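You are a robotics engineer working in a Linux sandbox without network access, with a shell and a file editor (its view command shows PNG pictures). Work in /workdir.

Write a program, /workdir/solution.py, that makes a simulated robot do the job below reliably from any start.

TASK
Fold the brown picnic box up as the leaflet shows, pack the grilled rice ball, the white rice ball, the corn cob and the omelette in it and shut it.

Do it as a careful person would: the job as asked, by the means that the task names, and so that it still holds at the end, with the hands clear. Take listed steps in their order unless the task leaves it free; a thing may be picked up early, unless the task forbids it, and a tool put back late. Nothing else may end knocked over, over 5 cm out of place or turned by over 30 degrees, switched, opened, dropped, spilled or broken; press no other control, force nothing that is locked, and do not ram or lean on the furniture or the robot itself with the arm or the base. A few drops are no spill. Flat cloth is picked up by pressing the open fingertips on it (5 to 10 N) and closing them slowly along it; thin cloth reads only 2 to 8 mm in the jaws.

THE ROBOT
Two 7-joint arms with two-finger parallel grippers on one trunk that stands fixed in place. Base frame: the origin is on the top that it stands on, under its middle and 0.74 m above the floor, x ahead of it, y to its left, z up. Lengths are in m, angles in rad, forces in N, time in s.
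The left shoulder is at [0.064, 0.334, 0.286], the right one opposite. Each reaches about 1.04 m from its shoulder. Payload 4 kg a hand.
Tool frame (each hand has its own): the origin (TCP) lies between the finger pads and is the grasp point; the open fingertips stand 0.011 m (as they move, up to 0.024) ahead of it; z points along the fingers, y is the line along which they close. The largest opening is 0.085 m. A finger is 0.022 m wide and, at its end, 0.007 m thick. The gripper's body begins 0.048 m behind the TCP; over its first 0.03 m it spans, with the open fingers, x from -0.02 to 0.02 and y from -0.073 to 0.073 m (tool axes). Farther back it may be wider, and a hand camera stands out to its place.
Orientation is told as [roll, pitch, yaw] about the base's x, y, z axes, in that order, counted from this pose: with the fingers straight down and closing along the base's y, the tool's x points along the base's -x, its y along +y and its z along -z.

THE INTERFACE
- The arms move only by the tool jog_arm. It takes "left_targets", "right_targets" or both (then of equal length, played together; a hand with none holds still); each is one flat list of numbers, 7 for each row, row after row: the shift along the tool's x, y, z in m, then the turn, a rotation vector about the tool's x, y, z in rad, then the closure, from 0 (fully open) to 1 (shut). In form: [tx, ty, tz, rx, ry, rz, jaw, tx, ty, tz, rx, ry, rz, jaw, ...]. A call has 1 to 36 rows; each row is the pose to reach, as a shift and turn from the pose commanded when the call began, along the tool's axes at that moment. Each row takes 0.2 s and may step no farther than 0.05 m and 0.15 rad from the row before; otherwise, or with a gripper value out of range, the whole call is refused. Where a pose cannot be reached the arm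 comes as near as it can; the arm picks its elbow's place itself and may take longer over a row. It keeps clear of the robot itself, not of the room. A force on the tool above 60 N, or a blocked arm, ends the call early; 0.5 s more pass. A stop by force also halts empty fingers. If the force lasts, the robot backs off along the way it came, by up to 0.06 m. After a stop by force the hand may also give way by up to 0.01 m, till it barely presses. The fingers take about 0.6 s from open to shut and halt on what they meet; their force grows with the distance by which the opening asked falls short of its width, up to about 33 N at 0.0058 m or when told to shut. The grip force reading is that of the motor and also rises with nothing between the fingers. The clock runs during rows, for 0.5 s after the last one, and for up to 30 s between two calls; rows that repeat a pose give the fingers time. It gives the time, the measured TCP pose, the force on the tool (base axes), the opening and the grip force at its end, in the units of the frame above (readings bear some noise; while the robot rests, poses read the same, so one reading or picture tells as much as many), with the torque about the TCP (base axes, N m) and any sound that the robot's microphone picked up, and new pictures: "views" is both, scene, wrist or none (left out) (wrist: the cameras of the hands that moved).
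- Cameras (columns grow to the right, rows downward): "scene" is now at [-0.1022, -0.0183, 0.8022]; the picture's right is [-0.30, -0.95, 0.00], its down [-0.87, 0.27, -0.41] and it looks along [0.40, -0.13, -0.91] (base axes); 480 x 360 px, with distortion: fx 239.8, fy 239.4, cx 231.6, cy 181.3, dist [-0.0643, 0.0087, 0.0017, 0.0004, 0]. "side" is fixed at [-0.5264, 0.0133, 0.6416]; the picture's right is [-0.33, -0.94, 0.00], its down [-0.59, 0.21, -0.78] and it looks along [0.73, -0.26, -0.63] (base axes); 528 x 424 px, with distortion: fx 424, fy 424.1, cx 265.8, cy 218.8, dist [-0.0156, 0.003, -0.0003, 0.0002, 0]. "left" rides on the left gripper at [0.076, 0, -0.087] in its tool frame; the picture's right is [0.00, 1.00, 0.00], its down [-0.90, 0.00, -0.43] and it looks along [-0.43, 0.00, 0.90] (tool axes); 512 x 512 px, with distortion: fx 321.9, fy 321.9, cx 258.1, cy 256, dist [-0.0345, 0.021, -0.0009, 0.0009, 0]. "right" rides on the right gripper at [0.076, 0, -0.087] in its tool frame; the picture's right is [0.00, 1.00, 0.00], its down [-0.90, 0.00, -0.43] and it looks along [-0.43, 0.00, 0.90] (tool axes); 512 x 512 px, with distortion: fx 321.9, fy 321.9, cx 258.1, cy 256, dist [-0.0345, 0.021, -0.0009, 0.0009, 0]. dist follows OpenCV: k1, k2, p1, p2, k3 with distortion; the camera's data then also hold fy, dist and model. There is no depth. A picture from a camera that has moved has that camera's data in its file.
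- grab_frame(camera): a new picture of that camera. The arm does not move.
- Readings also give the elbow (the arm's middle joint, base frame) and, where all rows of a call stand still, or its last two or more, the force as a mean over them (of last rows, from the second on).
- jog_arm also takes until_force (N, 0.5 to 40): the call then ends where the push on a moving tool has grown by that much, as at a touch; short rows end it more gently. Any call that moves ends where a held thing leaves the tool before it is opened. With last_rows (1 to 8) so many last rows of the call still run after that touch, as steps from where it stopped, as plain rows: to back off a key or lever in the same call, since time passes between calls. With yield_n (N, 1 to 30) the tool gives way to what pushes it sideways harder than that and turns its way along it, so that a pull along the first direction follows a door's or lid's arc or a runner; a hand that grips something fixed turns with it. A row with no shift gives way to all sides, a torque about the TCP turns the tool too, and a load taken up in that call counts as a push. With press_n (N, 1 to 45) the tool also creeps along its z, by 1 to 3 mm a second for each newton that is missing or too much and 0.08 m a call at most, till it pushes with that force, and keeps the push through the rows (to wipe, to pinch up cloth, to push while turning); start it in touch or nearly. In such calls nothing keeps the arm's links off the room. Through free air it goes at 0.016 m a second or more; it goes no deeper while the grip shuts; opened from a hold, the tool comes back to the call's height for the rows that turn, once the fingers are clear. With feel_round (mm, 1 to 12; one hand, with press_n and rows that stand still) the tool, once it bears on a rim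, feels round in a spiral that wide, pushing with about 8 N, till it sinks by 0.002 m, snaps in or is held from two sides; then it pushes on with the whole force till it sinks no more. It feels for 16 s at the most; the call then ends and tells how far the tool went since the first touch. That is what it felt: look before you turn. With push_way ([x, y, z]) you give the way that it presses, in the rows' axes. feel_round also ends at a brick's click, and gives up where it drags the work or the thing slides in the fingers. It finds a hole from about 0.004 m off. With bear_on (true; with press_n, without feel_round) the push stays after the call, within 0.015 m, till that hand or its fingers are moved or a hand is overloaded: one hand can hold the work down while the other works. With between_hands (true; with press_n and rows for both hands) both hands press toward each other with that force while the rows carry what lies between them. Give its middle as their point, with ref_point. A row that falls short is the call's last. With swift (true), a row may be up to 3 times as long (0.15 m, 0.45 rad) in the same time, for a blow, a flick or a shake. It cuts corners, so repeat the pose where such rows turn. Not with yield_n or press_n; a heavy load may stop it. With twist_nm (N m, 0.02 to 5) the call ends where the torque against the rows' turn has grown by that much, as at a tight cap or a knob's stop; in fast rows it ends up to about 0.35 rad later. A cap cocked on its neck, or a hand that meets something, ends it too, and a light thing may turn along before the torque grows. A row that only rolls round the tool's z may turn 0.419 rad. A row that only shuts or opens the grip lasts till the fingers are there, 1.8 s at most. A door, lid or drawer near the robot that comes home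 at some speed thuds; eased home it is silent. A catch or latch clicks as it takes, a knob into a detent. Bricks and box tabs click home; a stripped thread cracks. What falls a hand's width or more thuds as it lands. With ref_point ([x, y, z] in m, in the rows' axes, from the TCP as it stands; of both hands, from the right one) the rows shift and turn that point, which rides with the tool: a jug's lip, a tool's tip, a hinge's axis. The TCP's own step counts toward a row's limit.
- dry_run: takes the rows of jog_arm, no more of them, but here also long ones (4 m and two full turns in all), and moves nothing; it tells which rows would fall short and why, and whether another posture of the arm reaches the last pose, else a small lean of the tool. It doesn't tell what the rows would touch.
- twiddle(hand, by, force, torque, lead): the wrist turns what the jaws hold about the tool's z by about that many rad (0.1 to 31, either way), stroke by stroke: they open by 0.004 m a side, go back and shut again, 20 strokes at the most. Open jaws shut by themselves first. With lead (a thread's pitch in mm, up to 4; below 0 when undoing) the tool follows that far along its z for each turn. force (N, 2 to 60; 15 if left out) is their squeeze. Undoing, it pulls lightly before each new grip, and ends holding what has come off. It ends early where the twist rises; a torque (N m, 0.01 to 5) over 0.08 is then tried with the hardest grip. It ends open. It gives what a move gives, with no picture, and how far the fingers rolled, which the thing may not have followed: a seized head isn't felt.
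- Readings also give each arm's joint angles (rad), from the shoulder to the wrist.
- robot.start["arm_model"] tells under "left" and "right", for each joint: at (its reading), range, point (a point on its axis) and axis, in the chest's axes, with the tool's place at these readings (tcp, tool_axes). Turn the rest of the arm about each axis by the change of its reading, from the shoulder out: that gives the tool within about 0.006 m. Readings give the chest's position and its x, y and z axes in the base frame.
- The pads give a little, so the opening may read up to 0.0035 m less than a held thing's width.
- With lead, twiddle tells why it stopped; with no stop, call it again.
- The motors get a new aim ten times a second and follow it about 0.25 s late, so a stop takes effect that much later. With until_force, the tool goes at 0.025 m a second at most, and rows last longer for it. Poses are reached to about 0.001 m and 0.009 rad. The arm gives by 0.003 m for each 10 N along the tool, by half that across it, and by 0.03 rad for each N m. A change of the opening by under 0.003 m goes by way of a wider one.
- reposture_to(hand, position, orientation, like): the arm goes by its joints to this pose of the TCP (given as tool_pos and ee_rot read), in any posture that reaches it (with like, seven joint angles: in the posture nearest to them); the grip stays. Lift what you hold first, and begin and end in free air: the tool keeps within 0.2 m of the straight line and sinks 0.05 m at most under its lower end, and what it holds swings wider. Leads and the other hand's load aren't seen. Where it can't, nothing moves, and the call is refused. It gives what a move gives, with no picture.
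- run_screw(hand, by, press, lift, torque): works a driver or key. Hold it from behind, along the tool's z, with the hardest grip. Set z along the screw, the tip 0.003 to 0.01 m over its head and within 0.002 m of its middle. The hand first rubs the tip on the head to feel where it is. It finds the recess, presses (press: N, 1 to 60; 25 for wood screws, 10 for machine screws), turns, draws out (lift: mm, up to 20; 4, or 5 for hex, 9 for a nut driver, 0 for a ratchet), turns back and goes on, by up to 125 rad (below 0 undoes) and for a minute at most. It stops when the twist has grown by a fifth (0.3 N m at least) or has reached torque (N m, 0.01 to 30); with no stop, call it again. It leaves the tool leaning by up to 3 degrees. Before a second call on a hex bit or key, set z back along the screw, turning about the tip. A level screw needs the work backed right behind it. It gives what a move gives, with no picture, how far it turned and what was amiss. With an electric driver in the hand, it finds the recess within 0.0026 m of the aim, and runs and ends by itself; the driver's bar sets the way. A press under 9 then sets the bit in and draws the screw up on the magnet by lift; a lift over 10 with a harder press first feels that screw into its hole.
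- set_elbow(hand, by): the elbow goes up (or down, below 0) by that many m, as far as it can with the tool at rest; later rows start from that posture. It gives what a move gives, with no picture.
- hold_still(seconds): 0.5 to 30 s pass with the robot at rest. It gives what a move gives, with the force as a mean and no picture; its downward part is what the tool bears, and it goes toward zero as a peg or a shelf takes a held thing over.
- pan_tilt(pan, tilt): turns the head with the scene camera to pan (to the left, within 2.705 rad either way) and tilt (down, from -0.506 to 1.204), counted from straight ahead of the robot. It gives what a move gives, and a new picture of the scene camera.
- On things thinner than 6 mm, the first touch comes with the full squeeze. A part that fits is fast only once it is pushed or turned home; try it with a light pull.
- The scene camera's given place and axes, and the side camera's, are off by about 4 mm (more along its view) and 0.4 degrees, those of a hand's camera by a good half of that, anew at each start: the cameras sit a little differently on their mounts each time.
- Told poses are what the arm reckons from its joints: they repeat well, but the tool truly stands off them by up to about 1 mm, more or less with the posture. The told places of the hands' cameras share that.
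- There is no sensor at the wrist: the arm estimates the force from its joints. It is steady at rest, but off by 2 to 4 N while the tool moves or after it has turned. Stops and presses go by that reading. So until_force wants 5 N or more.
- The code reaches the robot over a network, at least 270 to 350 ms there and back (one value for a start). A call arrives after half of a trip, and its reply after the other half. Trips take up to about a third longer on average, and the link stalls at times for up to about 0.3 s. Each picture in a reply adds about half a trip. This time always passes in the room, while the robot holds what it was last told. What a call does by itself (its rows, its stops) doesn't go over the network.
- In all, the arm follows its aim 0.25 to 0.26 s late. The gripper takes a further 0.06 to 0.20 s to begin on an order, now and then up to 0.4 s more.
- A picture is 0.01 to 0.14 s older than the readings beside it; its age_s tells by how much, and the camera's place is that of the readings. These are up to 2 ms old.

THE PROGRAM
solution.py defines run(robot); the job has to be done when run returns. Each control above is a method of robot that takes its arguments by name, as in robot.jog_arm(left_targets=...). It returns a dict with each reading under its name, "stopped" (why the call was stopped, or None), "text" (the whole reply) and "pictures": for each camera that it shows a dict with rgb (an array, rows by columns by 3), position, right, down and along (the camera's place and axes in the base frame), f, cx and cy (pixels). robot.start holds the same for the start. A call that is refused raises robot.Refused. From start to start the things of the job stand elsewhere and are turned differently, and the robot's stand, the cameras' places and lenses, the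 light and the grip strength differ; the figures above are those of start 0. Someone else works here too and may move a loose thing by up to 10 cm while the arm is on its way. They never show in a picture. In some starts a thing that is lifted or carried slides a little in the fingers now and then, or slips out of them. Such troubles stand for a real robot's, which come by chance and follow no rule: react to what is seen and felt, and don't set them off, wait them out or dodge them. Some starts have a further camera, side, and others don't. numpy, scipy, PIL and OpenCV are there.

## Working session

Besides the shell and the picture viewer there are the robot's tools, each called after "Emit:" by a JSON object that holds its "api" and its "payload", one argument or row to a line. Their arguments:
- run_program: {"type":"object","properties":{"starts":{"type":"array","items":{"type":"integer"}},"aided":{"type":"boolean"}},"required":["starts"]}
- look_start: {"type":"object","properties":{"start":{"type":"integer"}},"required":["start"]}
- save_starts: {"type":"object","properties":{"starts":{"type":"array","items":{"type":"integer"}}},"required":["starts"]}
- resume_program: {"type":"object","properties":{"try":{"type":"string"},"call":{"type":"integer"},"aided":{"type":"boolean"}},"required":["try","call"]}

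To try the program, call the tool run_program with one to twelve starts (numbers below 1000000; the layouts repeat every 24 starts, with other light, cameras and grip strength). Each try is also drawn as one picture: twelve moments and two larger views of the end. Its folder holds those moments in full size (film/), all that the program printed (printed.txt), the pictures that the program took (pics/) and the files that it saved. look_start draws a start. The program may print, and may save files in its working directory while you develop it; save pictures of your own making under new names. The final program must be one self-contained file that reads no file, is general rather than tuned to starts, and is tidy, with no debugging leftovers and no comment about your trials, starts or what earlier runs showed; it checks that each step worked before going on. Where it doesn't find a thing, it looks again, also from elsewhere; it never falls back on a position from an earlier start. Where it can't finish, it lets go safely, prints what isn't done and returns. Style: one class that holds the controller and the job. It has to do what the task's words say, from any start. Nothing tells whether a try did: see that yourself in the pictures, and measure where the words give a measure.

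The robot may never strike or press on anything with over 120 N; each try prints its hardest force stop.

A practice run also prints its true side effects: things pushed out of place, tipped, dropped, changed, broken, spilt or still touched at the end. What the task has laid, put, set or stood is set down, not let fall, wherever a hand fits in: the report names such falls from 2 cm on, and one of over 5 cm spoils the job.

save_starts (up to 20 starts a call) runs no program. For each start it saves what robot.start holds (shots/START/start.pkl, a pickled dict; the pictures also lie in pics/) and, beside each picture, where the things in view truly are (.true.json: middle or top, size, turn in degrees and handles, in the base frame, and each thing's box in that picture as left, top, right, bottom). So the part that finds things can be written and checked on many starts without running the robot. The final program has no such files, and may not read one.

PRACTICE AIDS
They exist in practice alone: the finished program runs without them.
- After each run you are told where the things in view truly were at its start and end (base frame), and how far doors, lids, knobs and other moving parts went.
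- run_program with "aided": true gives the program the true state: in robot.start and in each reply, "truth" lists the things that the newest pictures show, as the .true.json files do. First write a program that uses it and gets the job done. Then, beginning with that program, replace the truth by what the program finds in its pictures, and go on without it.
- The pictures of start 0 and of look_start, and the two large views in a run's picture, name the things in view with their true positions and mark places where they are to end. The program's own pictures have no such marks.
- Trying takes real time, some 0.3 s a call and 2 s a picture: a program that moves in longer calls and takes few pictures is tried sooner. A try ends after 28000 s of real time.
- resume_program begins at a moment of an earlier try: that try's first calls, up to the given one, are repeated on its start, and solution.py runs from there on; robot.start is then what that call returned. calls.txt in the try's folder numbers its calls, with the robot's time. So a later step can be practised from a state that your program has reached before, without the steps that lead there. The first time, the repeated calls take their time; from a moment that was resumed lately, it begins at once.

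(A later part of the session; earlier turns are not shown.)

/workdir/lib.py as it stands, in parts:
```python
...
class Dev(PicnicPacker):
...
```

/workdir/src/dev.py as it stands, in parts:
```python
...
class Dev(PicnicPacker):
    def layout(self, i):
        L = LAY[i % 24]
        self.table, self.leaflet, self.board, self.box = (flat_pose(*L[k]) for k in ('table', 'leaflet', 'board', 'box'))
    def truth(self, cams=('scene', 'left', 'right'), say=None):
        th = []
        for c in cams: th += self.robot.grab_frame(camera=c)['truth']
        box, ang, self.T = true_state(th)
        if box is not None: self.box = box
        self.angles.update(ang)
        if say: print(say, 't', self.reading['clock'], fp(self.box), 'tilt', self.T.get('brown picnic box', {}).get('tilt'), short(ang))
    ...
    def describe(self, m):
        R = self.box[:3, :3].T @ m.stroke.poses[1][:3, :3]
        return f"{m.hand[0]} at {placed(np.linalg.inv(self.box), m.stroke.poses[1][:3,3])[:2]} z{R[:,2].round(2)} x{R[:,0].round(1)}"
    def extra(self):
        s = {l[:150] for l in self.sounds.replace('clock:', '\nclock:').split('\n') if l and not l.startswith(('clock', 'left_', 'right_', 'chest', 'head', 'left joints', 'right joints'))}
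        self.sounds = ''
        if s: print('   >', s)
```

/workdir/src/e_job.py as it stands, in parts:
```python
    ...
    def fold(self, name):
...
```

```bash
cd /workdir && cat src/b_strokes.py src/c_ctrl.py
```

```text
def stroke(keys, penalty=0.0):
    """A stroke from (place of the middle of the fingertips, tool axes, opening, rows) for each pose."""
    return Stroke(np.array([pose(tip - axes[:, 2] * tip_reach(opening), axes) for tip, axes, opening, _ in keys]),
                  np.array([key[2] for key in keys], float), np.array([key[3] for key in keys]), penalty)


def attitude(out, spin, lean):
    """Fingers down and closing along out, spun about the vertical, then leant about out."""
    return turn(out, lean) @ turn(EZ, np.degrees(np.arctan2(out[1], out[0])) - 90 + spin) @ FINGERS_DOWN


def tip_extent(axes, direction):
    """How far the end of the shut fingers spreads from its middle in this direction."""
    return np.abs(direction @ axes[:, :2]) @ TIP_HALF


def on_face(radius, degrees):
    """Outward distance and height of a point on the outer face of a panel folded by so much."""
    c, s = np.cos(np.radians(degrees)), np.sin(np.radians(degrees))
    return np.array([radius * c + CARD / 2 * s, radius * s + CARD / 2 * (1 - c)])


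def edge_lift(length):
    """The way (outward distance, height, rows) of a fingertip that raises a flat panel by its edge.

    The finger presses on the edge and takes it up by friction, then slides down behind the panel.
    """
    way = [(length + .008, HOVER, 1), (length + .008, .005, 1), (length + .006, -.0003, 2)]
    for degrees, press, rows in ((0, .008, 3), (20, .008, 4), (45, .006, 3), (70, .002, 3)):
        way.append((*(on_face(length, degrees) - [press, 0]), rows))
    return way + [(on_face(length, 76)[0], length * .68, 2)]


def crease_strokes(name, length, peak, places):
    """Strokes that raise a flat panel and fold it over to the peak angle."""
    panel = PANELS[name]
    way = edge_lift(length)
    way += [(*on_face(length * .66, degrees), 3) for degrees in (95, (95 + peak) / 2, peak, peak)]
    way += [(*on_face(length * .8, 100), 3), (length * .3, HOVER, 4)]
    strokes = []
    for place, spin, lean in itertools.product(places, (0, 90, 180, 270), LEANS):
        axes = attitude(panel.out, spin, lean)
        origin = (panel.hinge * [1, 1, 0] + np.abs(np.cross(EZ, panel.out)) * place
                  + panel.out * tip_extent(axes, panel.out) + EZ * tip_extent(axes, EZ))
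        strokes.append(stroke([(origin + panel.out * u + EZ * z, axes, 0, rows) for u, z, rows in way],
                              (lean / 50) ** 2 + 4 * abs(place)))
    return strokes


def ear_strokes(name):
    """Strokes that sweep an ear round with one finger and pinch it flat onto its side wall."""
    ear, side = PANELS[name], PANELS[PANELS[name].parent]
    # Outward place of the sweeping finger's pad, place of its near edge past the crease, height, opening, rows.
    way = [(.042, .030, HOVER + .015, 0, 1), (.042, .030, .038, 0, 3), (.000, .034, .038, .02, 4),
           (-.022, .020, .038, .045, 3), (-.032, .000, .038, .055, 3), (-.028, -.022, .038, .04, 3),
           (-.018, -.033, .038, .023, 3), (-.005, -.038, .038, EAR_PINCH, 3), (-.005, -.038, .038, EAR_PINCH, 3),
           (-.030, -.030, .038, .05, 4), (-.034, -.005, .05, .058, 3), (-.034, .000, HOVER + .015, .058, 3)]
    strokes = []
    for spin, lean, roll in itertools.product((0, 180), LEANS, (0, 14)):
        axes, tilt = attitude(side.out, spin, lean), turn(np.cross(EZ, side.out), roll)
        half_width = TIP_HALF[0] * (1 + abs(np.sin(np.radians(lean)))) / np.cos(np.radians(lean))
        keys = [(side.hinge + tilt @ (side.out * (a + opening / 2) + EZ * z + axes[:, 2] * .014
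                                      + ear.out * (abs(ear.hinge[1]) + b + half_width)), tilt @ axes, opening, rows)
                for a, b, z, opening, rows in way]
        strokes.append(stroke(keys, (lean / 45) ** 2 + roll / 60))
    return strokes


def roll_strokes():
    """Strokes that raise the front wall, roll the inner wall over the ears and pinch its tabs home."""
    wall, length, radius = .0545, .054, .036
    way = [(wall + u, z, 0, rows) for u, z, rows in edge_lift(length)]
    for root, outer, opening in ((5, 95, 0), (40, 110, 0), (70, 135, .03), (92, 170, .055)):
        root = np.radians(root)
        way.append((*(on_face(radius, outer) + wall * np.array([np.cos(root), np.sin(root)])), opening, 4))
    way += [(-.039, .048, .05, 3), (-.032, .036, .032, 3), (-.023, .027, .018, 3), (-.0104, .022, 0, 3),
            (-.0104, .022, 0, 4), (-.0254, .022, .03, 3), (-.0254, HOVER, .03, 4)]
    strokes = []
    for spin, lean in itertools.product((0, 180), LEANS):
        axes = attitude(-EY, spin, lean)
        origin = PANELS["front"].hinge * [1, 1, 0] + EZ * tip_extent(axes, EZ)
        strokes.append(stroke([(origin - EY * (u + TIP_HALF[1] + opening / 2) + EZ * z, axes, opening, rows)
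                               for u, z, opening, rows in way], (lean / 45) ** 2))
    return strokes


def leaning_attitudes(tilts, spins):
    """Tool axes with the fingers down or tilted all round, each with its tilt."""
    return [(turn(turn(EZ, bearing)[0], tilt) @ turn(EZ, spin) @ FINGERS_DOWN, tilt) for tilt in tilts
            for bearing in (range(0, 360, 30) if tilt else [0]) for spin in spins]


def press_strokes(spots):
    """Strokes that set the shut fingertips down on the card at one of the spots (x, y, penalty)."""
    return [stroke([(np.array([x, y, z + tip_extent(axes, EZ)]), axes, 0, 3) for z in (HOVER, CARD)],
                   penalty + (tilt / 65) ** 2)
            for axes, tilt in leaning_attitudes((0, 18, 33, 48), range(0, 360, 45)) for x, y, penalty in spots]


def clear_of_card(strokes, states, gap=0.005):
    """The strokes that touch no raised panel in any of these states of the box."""
    covers = hand_spheres(np.array([s.poses for s in strokes]), np.array([s.openings for s in strokes]))
    raised = [b for angles in states for b in panel_blocks(np.eye(4), angles) if b[0][2, 3] > 2 * CARD]
    return [s for s, room in zip(strokes, block_gap(covers, raised).min(1)) if room > gap]


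class PicnicPacker:
    def __init__(self, robot):
        self.robot = robot
        self.reading = robot.start
        self.arms = {hand: self.upright_arm(robot.start["arm_model"][hand]) for hand in HANDS}
        self.aim = {hand: self.tool(hand) for hand in HANDS}
        self.opening = {hand: min(self.reading[hand + "_gripper_width"], MAX_OPENING) for hand in HANDS}
        self.random = np.random.default_rng(0)
        self.table = self.leaflet = self.board = self.box = None
        self.angles = {}
        self.hold = None
        self.sounds = ""

    # ---------------------------------------------------------------- kinematics

    def upright_arm(self, model):
        """The arm's joint points, axis signs and tool pose with all joints at zero."""
        frame, points, signs = pose(self.reading["chest position"]), [], []
        for point, axis, angle in zip(model["point"], unit(np.array(model["axis"])), model["at"]):
            points.append(placed(frame, point))
            signs.append(np.sign((frame[:3, :3] @ axis).sum()))
            axes = turn(axis, -np.degrees(angle))
            frame = frame @ pose(point - axes @ point, axes)
        tool = frame @ pose(model["tcp"], np.array(model["tool_axes"]).T)
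        return {"points": np.array(points + [tool[:3, 3]]), "signs": np.array(signs),
                "axes": np.round(tool[:3, :3]), "range": np.array(model["range"])}

    def forward(self, hand, joints):
        """Tool poses, joint points and joint axes for a batch of joint angles."""
        arm, count = self.arms[hand], len(joints)
        x, y, z = (np.tile(axis, (count, 1)) for axis in np.eye(3))
        at = np.tile(arm["points"][0], (count, 1))
        cos, sin = np.cos(joints), np.sin(joints) * arm["signs"]
        points, axes = [], []
        for i, link in enumerate(np.diff(arm["points"], axis=0)):
            c, s = cos[:, i, None], sin[:, i, None]
            points.append(at)
            axes.append((y if i % 2 else z) * arm["signs"][i])
            if i % 2:
                z, x = c * z + s * x, c * x - s * z
            else:
                x, y = c * x + s * y, c * y - s * x
            at = at + link[0] * x + link[1] * y + link[2] * z
        tools = np.tile(np.eye(4), (count, 1, 1))
        tools[:, :3, :3], tools[:, :3, 3] = np.stack([x, y, z], -1) @ arm["axes"], at
        return tools, np.stack(points, 1), np.stack(axes, 1)

    def postures(self, hand, tools):
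        """Rough joint angles for the tool poses at several elbow places, and the pose that each is for."""
        arm = self.arms[hand]
        heights = arm["points"][:, 2]
        upper, fore, wrist = np.diff(heights[[1, 3, 5, 7]])
        shoulder = np.append(arm["points"][0, :2], heights[1])
        spans = tools[:, :3, 3] - wrist * tools[:, :3, 2] - shoulder
        lengths = np.linalg.norm(spans, axis=1)
        near = np.flatnonzero((lengths > 0.24) & (lengths < upper + fore - 0.002))
        which, swivel, branch = (grid.ravel() for grid in np.meshgrid(near, [0.05, -.4, .4, -.8, .8], [1, -1]))
        line, length = unit(spans[which]), lengths[which, None]
        up = unit(EZ - line * line[:, 2:])
        along = (upper ** 2 - fore ** 2 + length ** 2) / (2 * length)
        elbow = line * along + np.sqrt(upper ** 2 - along ** 2) * (
            up * np.cos(swivel)[:, None] + np.cross(line, up) * np.sin(swivel)[:, None])
        joints = np.zeros((len(which), 7))
        if len(which):
            joints[:, 0] = np.arctan2(branch * elbow[:, 1], branch * elbow[:, 0])
            joints[:, 1] = branch * np.arccos(elbow[:, 2] / upper)
            so_far = Rotation.from_euler("ZY", joints[:, :2])
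            forearm = so_far.inv().apply(unit(spans[which] - elbow))
            joints[:, 2], joints[:, 3] = np.arctan2(forearm[:, 1], forearm[:, 0]), np.arccos(forearm[:, 2])
            so_far = so_far * Rotation.from_euler("ZY", joints[:, 2:4])
            rest = so_far.inv().as_matrix() @ tools[which, :3, :3] @ arm["axes"].T
            joints[:, 4] = np.arctan2(rest[:, 1, 2], rest[:, 0, 2])
            joints[:, 5] = np.arccos(np.clip(rest[:, 2, 2], -1, 1))
            joints[:, 6] = np.arctan2(rest[:, 2, 1], -rest[:, 2, 0])
        natural = np.abs(joints[:, 2]) < 1.9
        return (joints * arm["signs"])[natural], which[natural]

    def tracked(self, hand, joints, tools):
        """Where the joints end when the tool is jogged to the poses, and whether it gets there freely."""
        for share in (0.5, 1, 1, 1):
            now, points, axes = self.forward(hand, joints)
            twist = np.cross(now[:, :3, :3], tools[:, :3, :3], axis=1).sum(2) / 2
            miss = np.concatenate([tools[:, :3, 3] - now[:, :3, 3], twist], 1)
            columns = np.concatenate([np.cross(axes, now[:, None, :3, 3] - points), axes], 2)
            square = np.swapaxes(columns, 1, 2) @ columns + 1e-5 * np.eye(6)
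            joints = joints + share * (columns @ np.linalg.solve(square, miss[..., None]))[..., 0]
        return joints, (np.linalg.norm(miss, axis=1) < 0.004) & (self.joint_room(hand, joints) > 0)

    def joint_room(self, hand, joints):
        low, high = self.arms[hand]["range"].T
        return np.minimum(joints - low - [.06, .06, .06, .25, .06, .06, .06], high - 0.04 - joints).min(-1)

    # ---------------------------------------------------------------- obstacles

    def spheres(self, hand, joints, openings):
        tools, points, _ = self.forward(hand, joints)
        return np.concatenate([hand_spheres(tools, openings), link_spheres(points)], 1)

    def present_spheres(self, hand):
        return self.spheres(hand, self.joints(hand)[None], self.opening[hand])[0]

    def column(self, hand):
        """Spheres that cover the fixed foot of an arm, up to its shoulder."""
        x, y, _ = self.arms[hand]["points"][0]
        return np.array([[x, y, z, r] for z, r in ((.02, .052), (.06, .052), (.1, .05), (.14, .05), (.18, .052),
                                                   (.23, .06), (.285, .068))])

    def surroundings(self):
        """Blocks for the camera post and for the table with what stands on and around it."""
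        base = np.eye(4)
        blocks = [block(base, (-2, -2, -1), (2, 2, 0)), block(base, (-.042, -.042, 0), (.042, .042, .07)),
                  block(base, (-.1, -.03, .03), (.075, .03, .1)), block(base, (-.25, -.09, .7), (-.07, .09, .9)),
                  block(pose((0, 0, .06), turn(EY, -13)), (-.016, -.016, 0), (.016, .016, .72))]
        if self.table is not None:
            blocks += [block(self.table, (-2, -2, -1), (2, -.85, 2)), block(self.table, (.35, -2, -1), (2, 2, .37)),
                       block(self.table, (-.02, -.9, -1), (.35, -.66, .4))]
        if self.leaflet is not None:
            sheet = self.leaflet @ pose(axes=turn(EX, LEAFLET_SLOPE))
            blocks += [block(sheet, (-.212, 0, -.01), (.212, .3, .002)),
                       block(self.leaflet, (-.212, .09, 0), (.212, .2, .17))]
        if self.board is not None:
            blocks += [block(self.board, (-.05, -.16, 0), (.05, .16, .012)),
                       block(self.board, (-.035, -.155, 0), (.035, .155, .04))]
        return blocks

    def hand_gap(self, spheres, blocks):
        """Room round the hand; its pads may touch the table, which is the first block."""
        columns = np.concatenate([self.column(hand) for hand in HANDS])
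        above = (spheres[..., PADS:, 2] - spheres[..., PADS:, 3]).min(-1) + 0.015
        return np.minimum(np.minimum(block_gap(spheres, blocks[1:]), sphere_gap(spheres, columns)), above)

    def link_gap(self, hand, links, blocks):
        return np.minimum(block_gap(links, blocks), sphere_gap(links, self.column(OTHER[hand])))

    # ---------------------------------------------------------------- planning

    def moves(self, strokes, frame, hands=HANDS):
        """All ways to play one of these strokes (of equal length, given in the frame), best first."""
        blocks = self.surroundings()
        tools = frame @ np.array([stroke.poses for stroke in strokes])
        covers = hand_spheres(tools, np.array([stroke.openings for stroke in strokes]))
        room = self.hand_gap(covers, blocks).min(1)
        clear = np.flatnonzero(room > MARGIN)
        found = []
        for hand in hands:
            joints, which = self.postures(hand, tools[clear, 0])
            which = clear[which]
            gap, chain, links = room[which], np.zeros((len(which), 0, 7)), np.zeros((len(which), 0, 11, 4))
            for k in range(tools.shape[1]):
                if not len(which):
                    break
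                joints, good = self.tracked(hand, joints, tools[which, k])
                now = link_spheres(self.forward(hand, joints)[1])
                gap = np.minimum(gap, self.link_gap(hand, now, blocks))
                good &= gap > MARGIN
                chain, links = np.append(chain, joints[:, None], 1)[good], np.append(links, now[:, None], 1)[good]
                joints, which, gap = joints[good], which[good], gap[good]
            if len(which):
                costs = (crowding(gap) + 2 * np.maximum(0.2 - self.joint_room(hand, chain).min(1), 0)
                         + 0.15 * np.linalg.norm((chain[:, 0] - self.joints(hand)) * JOINT_LEVER, axis=1))
                whole = np.concatenate([covers[which], links], 2)
                found += [Move(hand, strokes[i]._replace(poses=tools[i]), chain[n], whole[n],
                               costs[n] + strokes[i].penalty) for n, i in enumerate(which)]
        return sorted(found, key=lambda move: move.cost)

    def pair(self, works, holds):
        """The best working move and holding move that keep clear of each other, with their cost."""
        best = None
        for hand in HANDS:
            partners = [move for move in holds if move.hand != hand]
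            own = [move for move in works if move.hand == hand]
            if not partners:
                continue
            partners = partners[:40] + partners[40::len(partners) // 160 + 1]
            resting = np.array([move.spheres[-1] for move in partners])
            costs = np.array([move.cost for move in partners])
            for work in own[:10] + own[10::len(own) // 25 + 1]:
                bound = best[0] if best else np.inf
                alive = np.flatnonzero(work.cost + costs < bound)
                gaps = np.full(len(alive), 1.0)
                count = len(work.spheres)
                for k in sorted(range(count), key=lambda k: (k % 4, -k)):
                    gaps = np.minimum(gaps, sphere_gap(resting[alive], work.spheres[k]))
                    keep = (gaps > MARGIN) & (work.cost + costs[alive] + crowding(gaps) < bound)
                    alive, gaps = alive[keep], gaps[keep]
                totals = work.cost + costs[alive] + crowding(gaps)
                for n in np.argsort(totals):
                    if sphere_gap(partners[alive[n]].spheres, work.spheres[[0, -1]]).min() > MARGIN:
                        best = totals[n], work, partners[alive[n]]
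                        break
        return best

    def route(self, hand, first, last, other):
        """Joint waypoints from first to last past all obstacles and the other arm's spheres, or None."""
        blocks = self.surroundings()
        if self.box is not None:
            blocks += panel_blocks(self.box, self.angles)
        low, high = self.arms[hand]["range"].T

        def gaps(joints):
            spheres = self.spheres(hand, joints, self.opening[hand])
            fist, links = spheres[:, :-11], spheres[:, -11:]
            folded = np.linalg.norm(fist[:, :, None, :3] - links[:, None, :4, :3], axis=-1) - fist[:, :, None, 3]
            return np.min([self.hand_gap(fist, blocks), self.link_gap(hand, links, blocks),
                           sphere_gap(spheres, other), folded.min((1, 2)) - 0.055,
                           fist[..., 2].min(1) - 0.04], axis=0)

        def span(a, b):
            return np.linalg.norm((a - b) * JOINT_LEVER, axis=-1)

        ends = gaps(np.array([first, last])) - 0.004

        def free(a, b):
            line = np.linspace(a, b, int(span(a, b) / 0.015) + 2)
            need = np.minimum(ends[0] + 0.05 * span(line, first), ends[1] + 0.05 * span(line, last))
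            return bool(np.all(gaps(line) > np.minimum(need, 0.03)))

        if ends[1] < 0:
            return None
        if free(first, last):
            return [first, last]
        trees = [[[first]], [[last]]]
        for attempt in range(1200):
            grown, facing = trees[attempt % 2], trees[1 - attempt % 2]
            target = first + self.random.random() * (last - first)
            target = np.clip(target + self.random.normal(size=7) * min(0.25 + attempt / 300, 1.5), low + .1, high - .1)
            chain = min(grown, key=lambda chain: span(chain[-1], target))
            target = chain[-1] + (target - chain[-1]) * min(1, 0.25 / span(chain[-1], target))
            if not free(chain[-1], target):
                continue
            grown.append(chain + [target])
            meeting = min(facing, key=lambda chain: span(chain[-1], target))
            if free(target, meeting[-1]):
                way = (grown[-1] + meeting[::-1])[::-1 if attempt % 2 else 1]
                for _ in range(2):
                    way = [q for a, b in zip(way, way[1:]) for q in np.linspace(a, b, 3, endpoint=False)] + way[-1:]
                    short, i = way[:1], 0
                    while i < len(way) - 1:
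                        i = next((k for k in range(len(way) - 1, i + 1, -1) if free(way[i], way[k])), i + 1)
                        short.append(way[i])
                    way = short[::-1]
                return way
        return None

    # ---------------------------------------------------------------- moving

    def tool(self, hand):
        axes = Rotation.from_euler("xyz", self.reading[hand + "_ee_rot"]).as_matrix() @ FINGERS_DOWN
        return pose(self.reading[hand + "_tool_pos"], axes)

    def joints(self, hand):
        return np.array(self.reading[hand + "_joint angles"])

    def force(self, hand):
        return np.array(self.reading[hand + "_ft_force"])

    def jog(self, hand, poses, openings=None, rows=1, **options):
        """Take the tool through the poses in straight lines. Returns why it stopped early, if it did."""
        openings = np.broadcast_to(self.opening[hand] if openings is None else openings, len(poses))
        steps, before, width = [], self.aim[hand], self.opening[hand]
        for goal, opening, least in zip(poses, openings, np.broadcast_to(rows, len(poses))):
            leg = np.linalg.inv(before) @ goal
            twist = Rotation.from_matrix(leg[:3, :3]).as_rotvec()
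            count = max(least, int(np.linalg.norm(leg[:3, 3]) / 0.025) + 1, int(np.linalg.norm(twist) / 0.12) + 1)
            for share in np.arange(1, count + 1) / count:
                steps.append((before @ pose(leg[:3, 3] * share, Rotation.from_rotvec(twist * share).as_matrix()),
                              width + share * (opening - width)))
            before, width = goal, opening
        for first in range(0, len(steps), 36):
            targets, inverse = [], np.linalg.inv(self.aim[hand])
            for goal, opening in steps[first:first + 36]:
                leg = inverse @ goal
                targets += [*leg[:3, 3], *Rotation.from_matrix(leg[:3, :3]).as_rotvec(),
                            np.clip(1 - opening / MAX_OPENING, 0, 1)]
            self.reading = self.robot.jog_arm(**{hand + "_targets": [float(v) for v in targets]}, **options)
            self.sounds += self.reading["text"]
            self.aim[hand], self.opening[hand] = goal, opening
            if self.reading["stopped"] or "out of reach" in self.reading["text"]:
                self.aim[hand] = self.tool(hand)
                return self.reading["stopped"] or "out of reach"
        return None

    def set_opening(self, hand, opening):
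        if abs(opening - self.opening[hand]) > 1e-4:
            self.opening[hand] = opening
            self.jog(hand, [self.aim[hand]])

    def follow(self, hand, way):
        """Drive the joints through the waypoints, in legs short enough to stay on the planned line."""
        for a, b in zip(way, way[1:]):
            for joints in np.linspace(a, b, int(np.linalg.norm((b - a) * JOINT_LEVER) / 0.4) + 2)[1:]:
                goal = self.forward(hand, joints[None])[0][0]
                tilt = Rotation.from_matrix(goal[:3, :3] @ FINGERS_DOWN).as_euler("xyz")
                try:
                    self.reading = self.robot.reposture_to(hand=hand, position=goal[:3, 3].tolist(),
                                                           orientation=tilt.tolist(), like=joints.tolist())
                except self.robot.Refused as refusal:
                    raise Trouble(f"the {hand} arm would not move ({refusal})")
                if self.reading["stopped"] or np.abs(self.joints(hand) - joints).max() > 0.2:
                    self.aim[hand] = self.tool(hand)
                    raise Trouble(f"the {hand} arm did not arrive ({self.reading['stopped']})")
                self.aim[hand] = goal

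    def rest_posture(self, hand):
        """Joint angles that hold the hand high up, out of the way of the other arm and of the view."""
        blocks = self.surroundings()
        sign = self.arms[hand]["signs"][0]
        choices = np.array([[sign * swing, lean, 0, 1.5, 0, 1.4, self.joints(hand)[6]]
                            for swing in np.linspace(-2.6, 2.6, 27) for lean in (-0.3, -0.1, 0.1)])
        spheres = self.spheres(hand, choices, MAX_OPENING)
        room = np.minimum(block_gap(spheres, blocks), sphere_gap(spheres, self.present_spheres(OTHER[hand])))
        outward = sign * choices[:, 0] * np.sign(self.arms[hand]["points"][0, 1])
        return choices[np.argmax(30 * np.minimum(room, 0.07) - np.abs(outward - 0.7))]

    def travel(self, goals):
        """Bring each hand to its joint angles, setting one arm aside first where they block each other."""
        orders = [[(hand, goals[hand]) for hand in order] for order in itertools.permutations(goals)]
        orders += [[(OTHER[legs[0][0]], self.rest_posture(OTHER[legs[0][0]]))] + legs for legs in orders
                   if not self.hold]
        for legs in orders:
            at, ways = {hand: self.joints(hand) for hand in HANDS}, []
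            for hand, goal in legs:
                other = self.spheres(OTHER[hand], at[OTHER[hand]][None], self.opening[OTHER[hand]])
                way = self.route(hand, at[hand], goal, other)
                if way is None:
                    break
                ways.append((hand, way))
                at[hand] = goal
            else:
                for hand, way in ways:
                    self.follow(hand, way)
                return
        raise Trouble("there is no clear way for the arms")

    def play(self, move, first=1, last=None, shift=np.eye(4)):
        """Play a stretch of a move's stroke, shifted by as much as its object has since moved."""
        poses, openings, rows, _ = move.stroke
        stopped = self.jog(move.hand, shift @ poses[first:last], openings[first:last], rows[first:last])
        if stopped:
            raise Trouble(f"the {move.hand} hand was stopped ({stopped})")
```

```bash
cd /workdir && cat src/e_job.py src/dev.py t1.py; cat lay.txt; cat tr.py cam.py sh.py
```

```text
    # ---------------------------------------------------------------- folding

    def press_down(self, hand, force):
        """Press the fingertips, which touch the card, down with about this force."""
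        for _ in range(4):
            missing = force - self.force(hand)[2]
            if abs(missing) < 0.2 * force:
                return
            self.jog(hand, [pose(-EZ * missing / 3200) @ self.aim[hand]] * 2, rows=2)

    def let_go(self):
        if self.hold:
            hand, self.hold = self.hold.hand, None
            self.jog(hand, [pose(EZ * height) @ self.aim[hand] for height in (0.012, HOVER + 0.005)], rows=2)

    def fold_plan(self, name, angles):
        """The strokes that fold a panel, those that hold the box meanwhile, and the angles that result."""
        s = -1 if name.startswith("left") else 1
        if name.endswith("side"):
            works = crease_strokes(name, .0514, 148, (0, -.035, .035, -.065, .065))
            spots = [(s * x, y, 3 * abs(y)) for x in (-.055, -.01) for y in (-.11, -.055, 0, .055, .11)]
            passing, result = [{name: 100}, {name: 140}], {name: 74}
        elif name.endswith("ear"):
            works = ear_strokes(name)
            spots = [(s * x, y, 0) for x in (-.035, .01) for y in (-.17, -.115, -.04, .04, .115, .19)]
            passing, result = [{name: 45}, {name: 90}, {name: 135}], {name: 90}
        elif name == "front":
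            works = roll_strokes()
            spots = [(x, y, 3 * abs(x)) for x in (-.04, 0, .04) for y in (0.01, .05, .115, .19)]
            result = {"front": 90, "ridge": 90, "inner": 90, "left side": 90, "right side": 90}
            passing = [{"front": 90, "ridge": 45, "inner": 45}, result]
        elif name.endswith("wing"):
            works = crease_strokes(name, .043, 180, (0, -.028, .028))
            spots = [(s * x, y, 3 * abs(y - .23)) for x in (-.055, -.01) for y in (.115, .16, .22, .275)]
            passing, result = [{name: 100}, {name: 170}], {name: 92}
        else:
            works = crease_strokes(name, .0425, 180, (0, -.04, .04))
            spots = [(x, y, 3 * abs(x)) for x in (-.045, 0, .045) for y in (.15, .19, .225)]
            passing, result = [{name: 100}, {name: 170}], {name: 92}
        holds = clear_of_card(press_strokes(spots), [angles] + [{**angles, **state} for state in passing])
        return works, [holds[i] for i in self.random.permutation(len(holds))], {**angles, **result}

    def fold(self, name):
        works, holds, result = self.fold_plan(name, self.angles)
        best = self.pair(self.moves(works, self.box), self.moves(holds[:1000], self.box))
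        if best is None:
            raise Trouble("no pair for " + name)
        cost, work, hold = best
        self.let_go()
        for move in (hold, work):
            self.set_opening(move.hand, move.stroke.openings[0])
        self.travel({hold.hand: hold.joints[0], work.hand: work.joints[0]})
        planned = self.box
        self.find_box()
        shift = self.box @ np.linalg.inv(planned)
        self.play(hold, shift=shift)
        self.hold = hold
        self.press_down(hold.hand, HOLD_FORCE)
        self.play(work, shift=shift)
        self.angles = result
        return best


import pickle, time
np.set_printoptions(precision=3, suppress=True, linewidth=200)
TN = {'front wall': 'front', 'wall top': 'ridge', 'inner wall': 'inner', 'back wall': 'back', 'lid flap': 'flap',
      'left lid wing': 'left wing', 'right lid wing': 'right wing'}
LAY = LAYOUTS_HERE
def true_state(things):
    T = {t['name']: t for t in things}
    ang = {TN.get(n[17:], n[17:]): t['now'] for n, t in T.items() if 'now' in t and n.startswith('brown')}
    b = T.get('brown picnic box')
    if b is None: return None, ang, T
    A, B = [[0, 0]], [b['centre'][:2]]
    for n, t in T.items():
        k = TN.get(n[17:], n[17:])
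        if 'pivot' in t and k in PANELS:
            p = PANELS[k].parent; ok = True
            while p != 'floor': ok &= p in ang; p = PANELS[p].parent
            if ok and 'wing' not in k:
                A.append(placed(panel_frames(ang)[PANELS[k].parent], PANELS[k].hinge)[:2]); B.append(t['pivot'][:2])
    A, B = np.array(A, float), np.array(B); yaw = b['yaw']
    if len(A) > 2:
        a, c = A - A.mean(0), B - B.mean(0)
        yaw = np.degrees(np.arctan2((a[:, 0] * c[:, 1] - a[:, 1] * c[:, 0]).sum(), (a * c).sum()))
    c = B.mean(0) - turn(EZ, yaw)[:2, :2] @ A.mean(0)
    return flat_pose(*c, yaw), ang, T
def short(ang): return ' '.join(f"{''.join(w[0] for w in k.split()) if ' ' in k else k}={v:.0f}" for k, v in sorted(ang.items()) if abs(v) > 1)
def fp(b): return f"({b[0,3]*1000:.1f},{b[1,3]*1000:.1f},{yaw_of(b):.1f})"
class Dev(PicnicPacker):
    def layout(self, i):
        L = LAY[i % 24]
        self.table, self.leaflet, self.board, self.box = (flat_pose(*L[k]) for k in ('table', 'leaflet', 'board', 'box'))
    def truth(self, cams=('scene', 'left', 'right'), say=None):
        th = []
        for c in cams: th += self.robot.grab_frame(camera=c)['truth']
        box, ang, self.T = true_state(th)
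        if box is not None: self.box = box
        self.angles.update(ang)
        if say: print(say, 't', self.reading['clock'], fp(self.box), 'tilt', self.T.get('brown picnic box', {}).get('tilt'), short(ang))
    def find_box(self): self.truth(('scene',))
    def describe(self, m):
        R = self.box[:3, :3].T @ m.stroke.poses[1][:3, :3]
        return f"{m.hand[0]} at {placed(np.linalg.inv(self.box), m.stroke.poses[1][:3,3])[:2]} z{R[:,2].round(2)} x{R[:,0].round(1)}"
    def extra(self):
        s = {l[:150] for l in self.sounds.replace('clock:', '\nclock:').split('\n') if l and not l.startswith(('clock', 'left_', 'right_', 'chest', 'head', 'left joints', 'right joints'))}
        self.sounds = ''
        if s: print('   >', s)
from lib import *
from tr import start
import sys
class Fake: 
    def __init__(s,i): s.start=start(i)
STEPS=['right side','left side','right front ear','left front ear','right back ear','left back ear','front','right wing','left wing','flap']
if __name__=='__main__':
  d=Dev(Fake(0));ang={};PL=[]
  for n in STEPS:
    w,h,ang=d.fold_plan(n,ang);PL.append((w,h))
  print([(len(w),len(h)) for w,h in PL])
  for i in range(24):
    d=Dev(Fake(i));d.layout(i);t=time.time();out=[]
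    for w,h in PL:
        W=d.moves(w,d.box);b=W and d.pair(W,d.moves(h[:400],d.box))
        out.append(f'{b[1].hand[0]}{b[0]:.1f}' if b else ' -- ' if W else ' xx ')
    print(i,*out,round(time.time()-t,1))
{0: {'table': (0.1732, -0.0247, 45), 'box': (0.175, -0.199, 53.0), 'board': (0.395, -0.363, 130.0), 'leaflet': (0.2294, 0.0014, -48.0)}, 1: {'table': (0.244, -0.0955, 45), 'box': (0.177, -0.175, 64.0), 'board': (0.508, -0.454, -31.0), 'leaflet': (0.2832, 0.0075, -43.0)}, 2: {'table': (0.1732, -0.0247, 45), 'box': (0.167, -0.169, 18.0), 'board': (0.419, -0.355, -1.0), 'leaflet': (0.287, 0.0567, -44.0)}, 3: {'table': (0.255, 0.21, 0), 'box': (0.035, 0.18, 0.0), 'board': (0.226, -0.119, -71.0), 'leaflet': (0.3252, 0.2419, -99.0)}, 4: {'table': (0.35, -0.2015, 45), 'box': (0.281, -0.35, 35.0), 'board': (0.501, -0.573, 122.0), 'leaflet': (0.4384, -0.2026, -42.0)}, 5: {'table': (0.35, -0.2015, 45), 'box': (0.32, -0.366, 67.0), 'board': (0.642, -0.433, -25.0), 'leaflet': (0.4145, -0.1338, -47.0)}, 6: {'table': (-0.005, 0.14, -180), 'box': (0.162, 0.138, -177.0), 'board': (0.103, 0.542, -111.0), 'leaflet': (-0.105, 0.13, -270)}, 7: {'table': (0.255, 0.21, 0), 'box': (0.021, 0.165, -2.0), 'board': (0.284, -0.206, 9.0), 'leaflet': (0.2974, 0.2757, -85.0)}, 8: {'table': (0.1732, -0.0247, 45), 'box': (0.183, -0.192, 51.0), 'board': (0.515, -0.264, 149.0), 'leaflet': (0.2441, 0.0322, -54.0)}, 9: {'table': (-0.1167, -0.1096, 135), 'box': (0.1, -0.126, 145.0), 'board': (0.235, 0.099, 46.0), 'leaflet': (-0.1945, -0.046, 45)}, 10: {'table': (0.255, 0.21, 0), 'box': (0.053, 0.155, -2.0), 'board': (0.153, -0.155, -82.0), 'leaflet': (0.3609, 0.2552, -98.0)}, 11: {'table': (0.255, 0.21, 0), 'box': (0.149, 0.112, 1.0), 'board': (0.269, -0.162, -74.0), 'leaflet': (0.3172, 0.2561, -81.0)},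 12: {'table': (0.244, -0.0955, 45), 'box': (0.233, -0.206, 54.0), 'board': (0.383, -0.457, -36.0), 'leaflet': (0.3155, 0.0072, -47.0)}, 13: {'table': (0.35, -0.2015, 45), 'box': (0.288, -0.327, 54.0), 'board': (0.537, -0.51, -68.0), 'leaflet': (0.3124, -0.0636, -48.0)}, 14: {'table': (0.255, -0.09, 0), 'box': (0.028, -0.163, -8.0), 'board': (0.292, -0.497, 44.0), 'leaflet': (0.3132, -0.0984, -94.0)}, 15: {'table': (0.244, -0.0955, 45), 'box': (0.244, -0.25, 47.0), 'board': (0.503, -0.476, 143.0), 'leaflet': (0.2589, -0.0178, -40.0)}, 16: {'table': (0.255, 0.21, 0), 'box': (0.19, 0.123, 6.0), 'board': (0.289, -0.155, -56.0), 'leaflet': (0.3501, 0.2573, -92.0)}, 17: {'table': (0.255, -0.09, 0), 'box': (0.054, -0.159, 0.0), 'board': (0.315, -0.485, -11.0), 'leaflet': (0.3685, -0.0611, -96.0)}, 18: {'table': (0.35, -0.2015, 45), 'box': (0.29, -0.365, 47.0), 'board': (0.601, -0.452, -168.0), 'leaflet': (0.3627, -0.0846, -32.0)}, 19: {'table': (0.244, -0.0955, 45), 'box': (0.216, -0.261, 53.0), 'board': (0.464, -0.49, -29.0), 'leaflet': (0.3394, -0.1276, -42.0)}, 20: {'table': (0.244, -0.0955, 45), 'box': (0.227, -0.24, 36.0), 'board': (0.425, -0.436, -59.0), 'leaflet': (0.2563, -0.0137, -57.0)}, 21: {'table': (0.35, -0.2015, 45), 'box': (0.241, -0.371, 46.0), 'board': (0.466, -0.501, -45.0), 'leaflet': (0.3185, -0.0898, -47.0)}, 22: {'table': (0.244, -0.0955, 45), 'box': (0.191, -0.254, 46.0), 'board': (0.383, -0.427, -47.0), 'leaflet': (0.2145, -0.0178, -47.0)}, 23: {'table': (0.244, -0.0955, 45), 'box': (0.22, -0.26, 52.0), 'board': (0.453, -0.491, -52.0), 'leaflet': (0.28, 0.0067, -44.0)}}import json,glob,pickle,numpy as np
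def truth(i):
    T={}
    for f in glob.glob(f'/workdir/shots/{i}/pics/*.true.json'):
        for t in json.load(open(f))['things']: T[t['name']]=t
    return T
def start(i): return pickle.load(open(f'/workdir/shots/{i}/start.pkl','rb'))
import numpy as np,cv2
def project(p,X):
    X=np.asarray(X,float)-p['position']
    z=X@p['along'];x=X@p['right']/z;y=X@p['down']/z
    k1,k2,p1,p2,k3=p['dist'];r=x*x+y*y;g=1+k1*r+k2*r*r+k3*r**3
    u=(x*g+2*p1*x*y+p2*(r+2*x*x))*p['f']+p['cx'];v=(y*g+p1*(r+2*y*y)+2*p2*x*y)*p['fy']+p['cy']
    bad=(z<=0)|(r>3)
    return np.stack([np.where(bad,-1e4,u),np.where(bad,-1e4,v)],-1)
import sys,glob
from mont import *
# sh.py run pattern cols scale [start end]
fs=sorted(glob.glob(f'runs/{sys.argv[1]}*/{sys.argv[2]}.png'))
if len(sys.argv)>5: fs=eval('fs['+sys.argv[5]+']')
sc=float(sys.argv[4]);ims=[]
for f in fs:
    i=cv2.resize(cv2.imread(f),None,fx=sc,fy=sc,interpolation=cv2.INTER_AREA if sc<1 else cv2.INTER_CUBIC);cv2.putText(i,f.split('/')[-1][:-4],(3,14),0,.5,(0,0,255),1);ims.append(i)
cv2.imwrite('v/a.png',mont(ims,int(sys.argv[3])))
```

```bash
cd /workdir && cat > e5.py <<'EOF'


def run(robot):
    d = Dev(robot); d.layout(5); d.truth(say='start')
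    for name in ['right side','left side','right front ear','left front ear','right back ear','left back ear']:
        t=time.process_time()
        try:
            cost, work, hold = d.fold(name)
        except Trouble as e:
            print('TROUBLE', name, e); d.extra(); break
        print(name, round(cost,2), 'W', d.describe(work), 'H', d.describe(hold))
        d.truth(say='  ->'); d.extra()
EOF
./mk e5.py
```

```text
(no output)
```

Emit:
{"api": "run_program", "payload": {
  "starts": [5],
  "aided": true
}}

```text
start 5: the program ran to its end; ended at 184 s after 85 calls; force stops 0; side effects: picnic lid is still touched; picture: runs/011_start5/film.png
truly, at the start (base frame, m): brown picnic box middle [0.32, -0.366, 0.002], turned 67.0 degrees; grilled rice ball middle [0.591, -0.538, 0.025], turned 5.0 degrees; brown picnic box inside top [0.318, -0.365, 0.003], turned 67.0 degrees; white rice ball middle [0.662, -0.392, 0.025], turned -33.0 degrees; corn cob middle [0.626, -0.469, 0.026], turned -25.0 degrees; omelette middle [0.693, -0.322, 0.023], turned -19.0 degrees; leaflet middle [0.484, -0.069, 0.133], turned -47.0 degrees; brown picnic box inner wall middle [0.476, -0.431, 0.002], turned to -0.0 degrees (shut 90.0, open 0.0); brown picnic box wall top middle [0.45, -0.42, 0.002], turned to -0.0 degrees (shut 90.0, open 0.0); brown picnic box left front ear middle [0.38, -0.513, 0.002], turned to -0.0 degrees (shut 90.0, open 0.0); brown picnic box front wall middle [0.423, -0.409, 0.002], turned to -0.0 degrees (shut 90.0, open 0.0); pale serving board middle [0.642, -0.433, 0.006], turned -25.0 degrees; brown picnic box left side middle [0.276, -0.469, 0.002], turned to 0.0 degrees (shut 90.0, open 0.0); brown picnic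 box right front ear middle [0.467, -0.306, 0.002], turned to -0.0 degrees (shut 90.0, open 0.0); brown picnic box right side middle [0.363, -0.262, 0.002], turned to 0.0 degrees (shut 90.0, open 0.0); brown picnic box left back ear middle [0.173, -0.426, 0.002], turned to 0.0 degrees (shut 90.0, open 0.0)
truly, at the end (base frame, m): brown picnic box middle [0.323, -0.37, 0.002], turned 67.0 degrees; grilled rice ball middle [0.591, -0.538, 0.025], turned 5.0 degrees; brown picnic box inside top [0.321, -0.369, 0.003], turned 67.0 degrees; white rice ball middle [0.662, -0.392, 0.025], turned -33.0 degrees; corn cob middle [0.626, -0.469, 0.026], turned -25.0 degrees; omelette middle [0.693, -0.322, 0.023], turned -19.0 degrees; brown picnic box lid middle [0.12, -0.285, 0.001], turned to 0.1 degrees (shut 90.0, open 0.0); brown picnic box right lid wing middle [0.156, -0.19, 0.002], turned to 0.3 degrees (shut 90.0, open 0.0); brown picnic box back wall middle [0.219, -0.327, 0.002], turned to -0.1 degrees (shut 90.0, open 0.0); brown picnic box left back ear middle [0.177, -0.429, 0.007], turned to 0.0 degrees (shut 90.0, open 0.0); brown picnic box right back ear middle [0.263, -0.223, 0.002], turned to 0.1 degrees (shut 90.0, open 0.0); brown picnic box lid flap middle [0.026, -0.246, 0.002], turned to 0.1 degrees (shut 90.0, open 0.0); brown picnic box left side middle [0.28, -0.473, 0.008], turned to 13.3 degrees (shut 90.0, open 0.0); brown picnic box left lid wing middle [0.078, -0.378, 0.002], turned to 0.0 degrees (shut 90.0, open 0.0); brown picnic box right side middle [0.366, -0.266, 0.002], turned to 0.1 degrees (shut 90.0, open 0.0); brown picnic box left front ear middle [0.384, -0.516, 0.007], turned to -0.0 degrees (shut 90.0, open 0.0)
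truly, parts that move: brown picnic box inner wall turns from 90 (shut) to 0 (open) degrees: -0 at the start, -0 to -0 on the way, 0 at the end; brown picnic box wall top turns from 90 (shut) to 0 (open) degrees: -0 at the start, -0 to 0.4 on the way, 0.4 at the end; brown picnic box left front ear turns from 90 (shut) to 0 (open) degrees: -0 at the start, -0 to -0 on the way, -0 at the end; brown picnic box front wall turns from 90 (shut) to 0 (open) degrees: -0 at the start, -0.1 to -0 on the way, -0 at the end; brown picnic box left side turns from 90 (shut) to 0 (open) degrees: 0 at the start, 0 to 13.3 on the way, 13.3 at the end; brown picnic box right front ear turns from 90 (shut) to 0 (open) degrees: -0 at the start, -0 to -0 on the way, 0 at the end; brown picnic box right side turns from 90 (shut) to 0 (open) degrees: 0 at the start, 0 to 0.1 on the way, 0.1 at the end; brown picnic box left back ear turns from 90 (shut) to 0 (open) degrees: 0 at the start, 0 to 0.1 on the way, 0 at the end
start t 0.0 (319.6,-365.9,67.3) tilt 0 
right side 0.39 W l at [0.153 0.035] z[ 0.  0. -1.] x[-0. -1.  0.] H r at [-0.059 -0.006] z[ 0.15  0.27 -0.95] x[-0.   1.   0.3]
  -> t 34.9 (319.7,-366.0,67.4) tilt 0 
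left side 0.22 W r at [-0.157 -0.006] z[-0.    0.24 -0.97] x[-1. -0.  0.] H l at [0.061 0.004] z[-0.27 -0.15 -0.95] x[ 0.7 -0.7 -0.1]
  -> t 66.0 (322.4,-366.8,67.3) tilt 0 ls=13
right front ear 0.18 W r at [ 0.128 -0.125] z[ 0.  0. -1.] x[-0. -1.  0.] H l at [0.017 0.114] z[-0.31  0.   -0.95] x[-0.7 -0.7  0.2]
  -> t 97.4 (321.9,-367.7,67.3) tilt 0 
left front ear 0.11 W r at [-0.129 -0.125] z[ 0.  0. -1.] x[ 0. -1.  0.] H l at [0.034 0.115] z[ 0.  0. -1.] x[ 0.7 -0.7  0. ]
  -> t 127.6 (322.4,-368.8,67.3) tilt 0 ls=13
right back ear 0.05 W l at [0.128 0.124] z[ 0.  0. -1.] x[ 0. -1.  0.] H r at [-0.035 -0.115] z[ 0.  0. -1.] x[ 0. -1.  0.]
  -> t 152.8 (322.5,-368.8,67.3) tilt 0 ls=13
left back ear 0.87 W r at [-0.129  0.127] z[ 0.    0.45 -0.89] x[-0.  -0.9 -0.5] H l at [0.042 0.19 ] z[-0.31  0.   -0.95] x[ 1.  -0.  -0.3]
  -> t 182.5 (322.7,-369.8,67.3) tilt 0 ls=13
```

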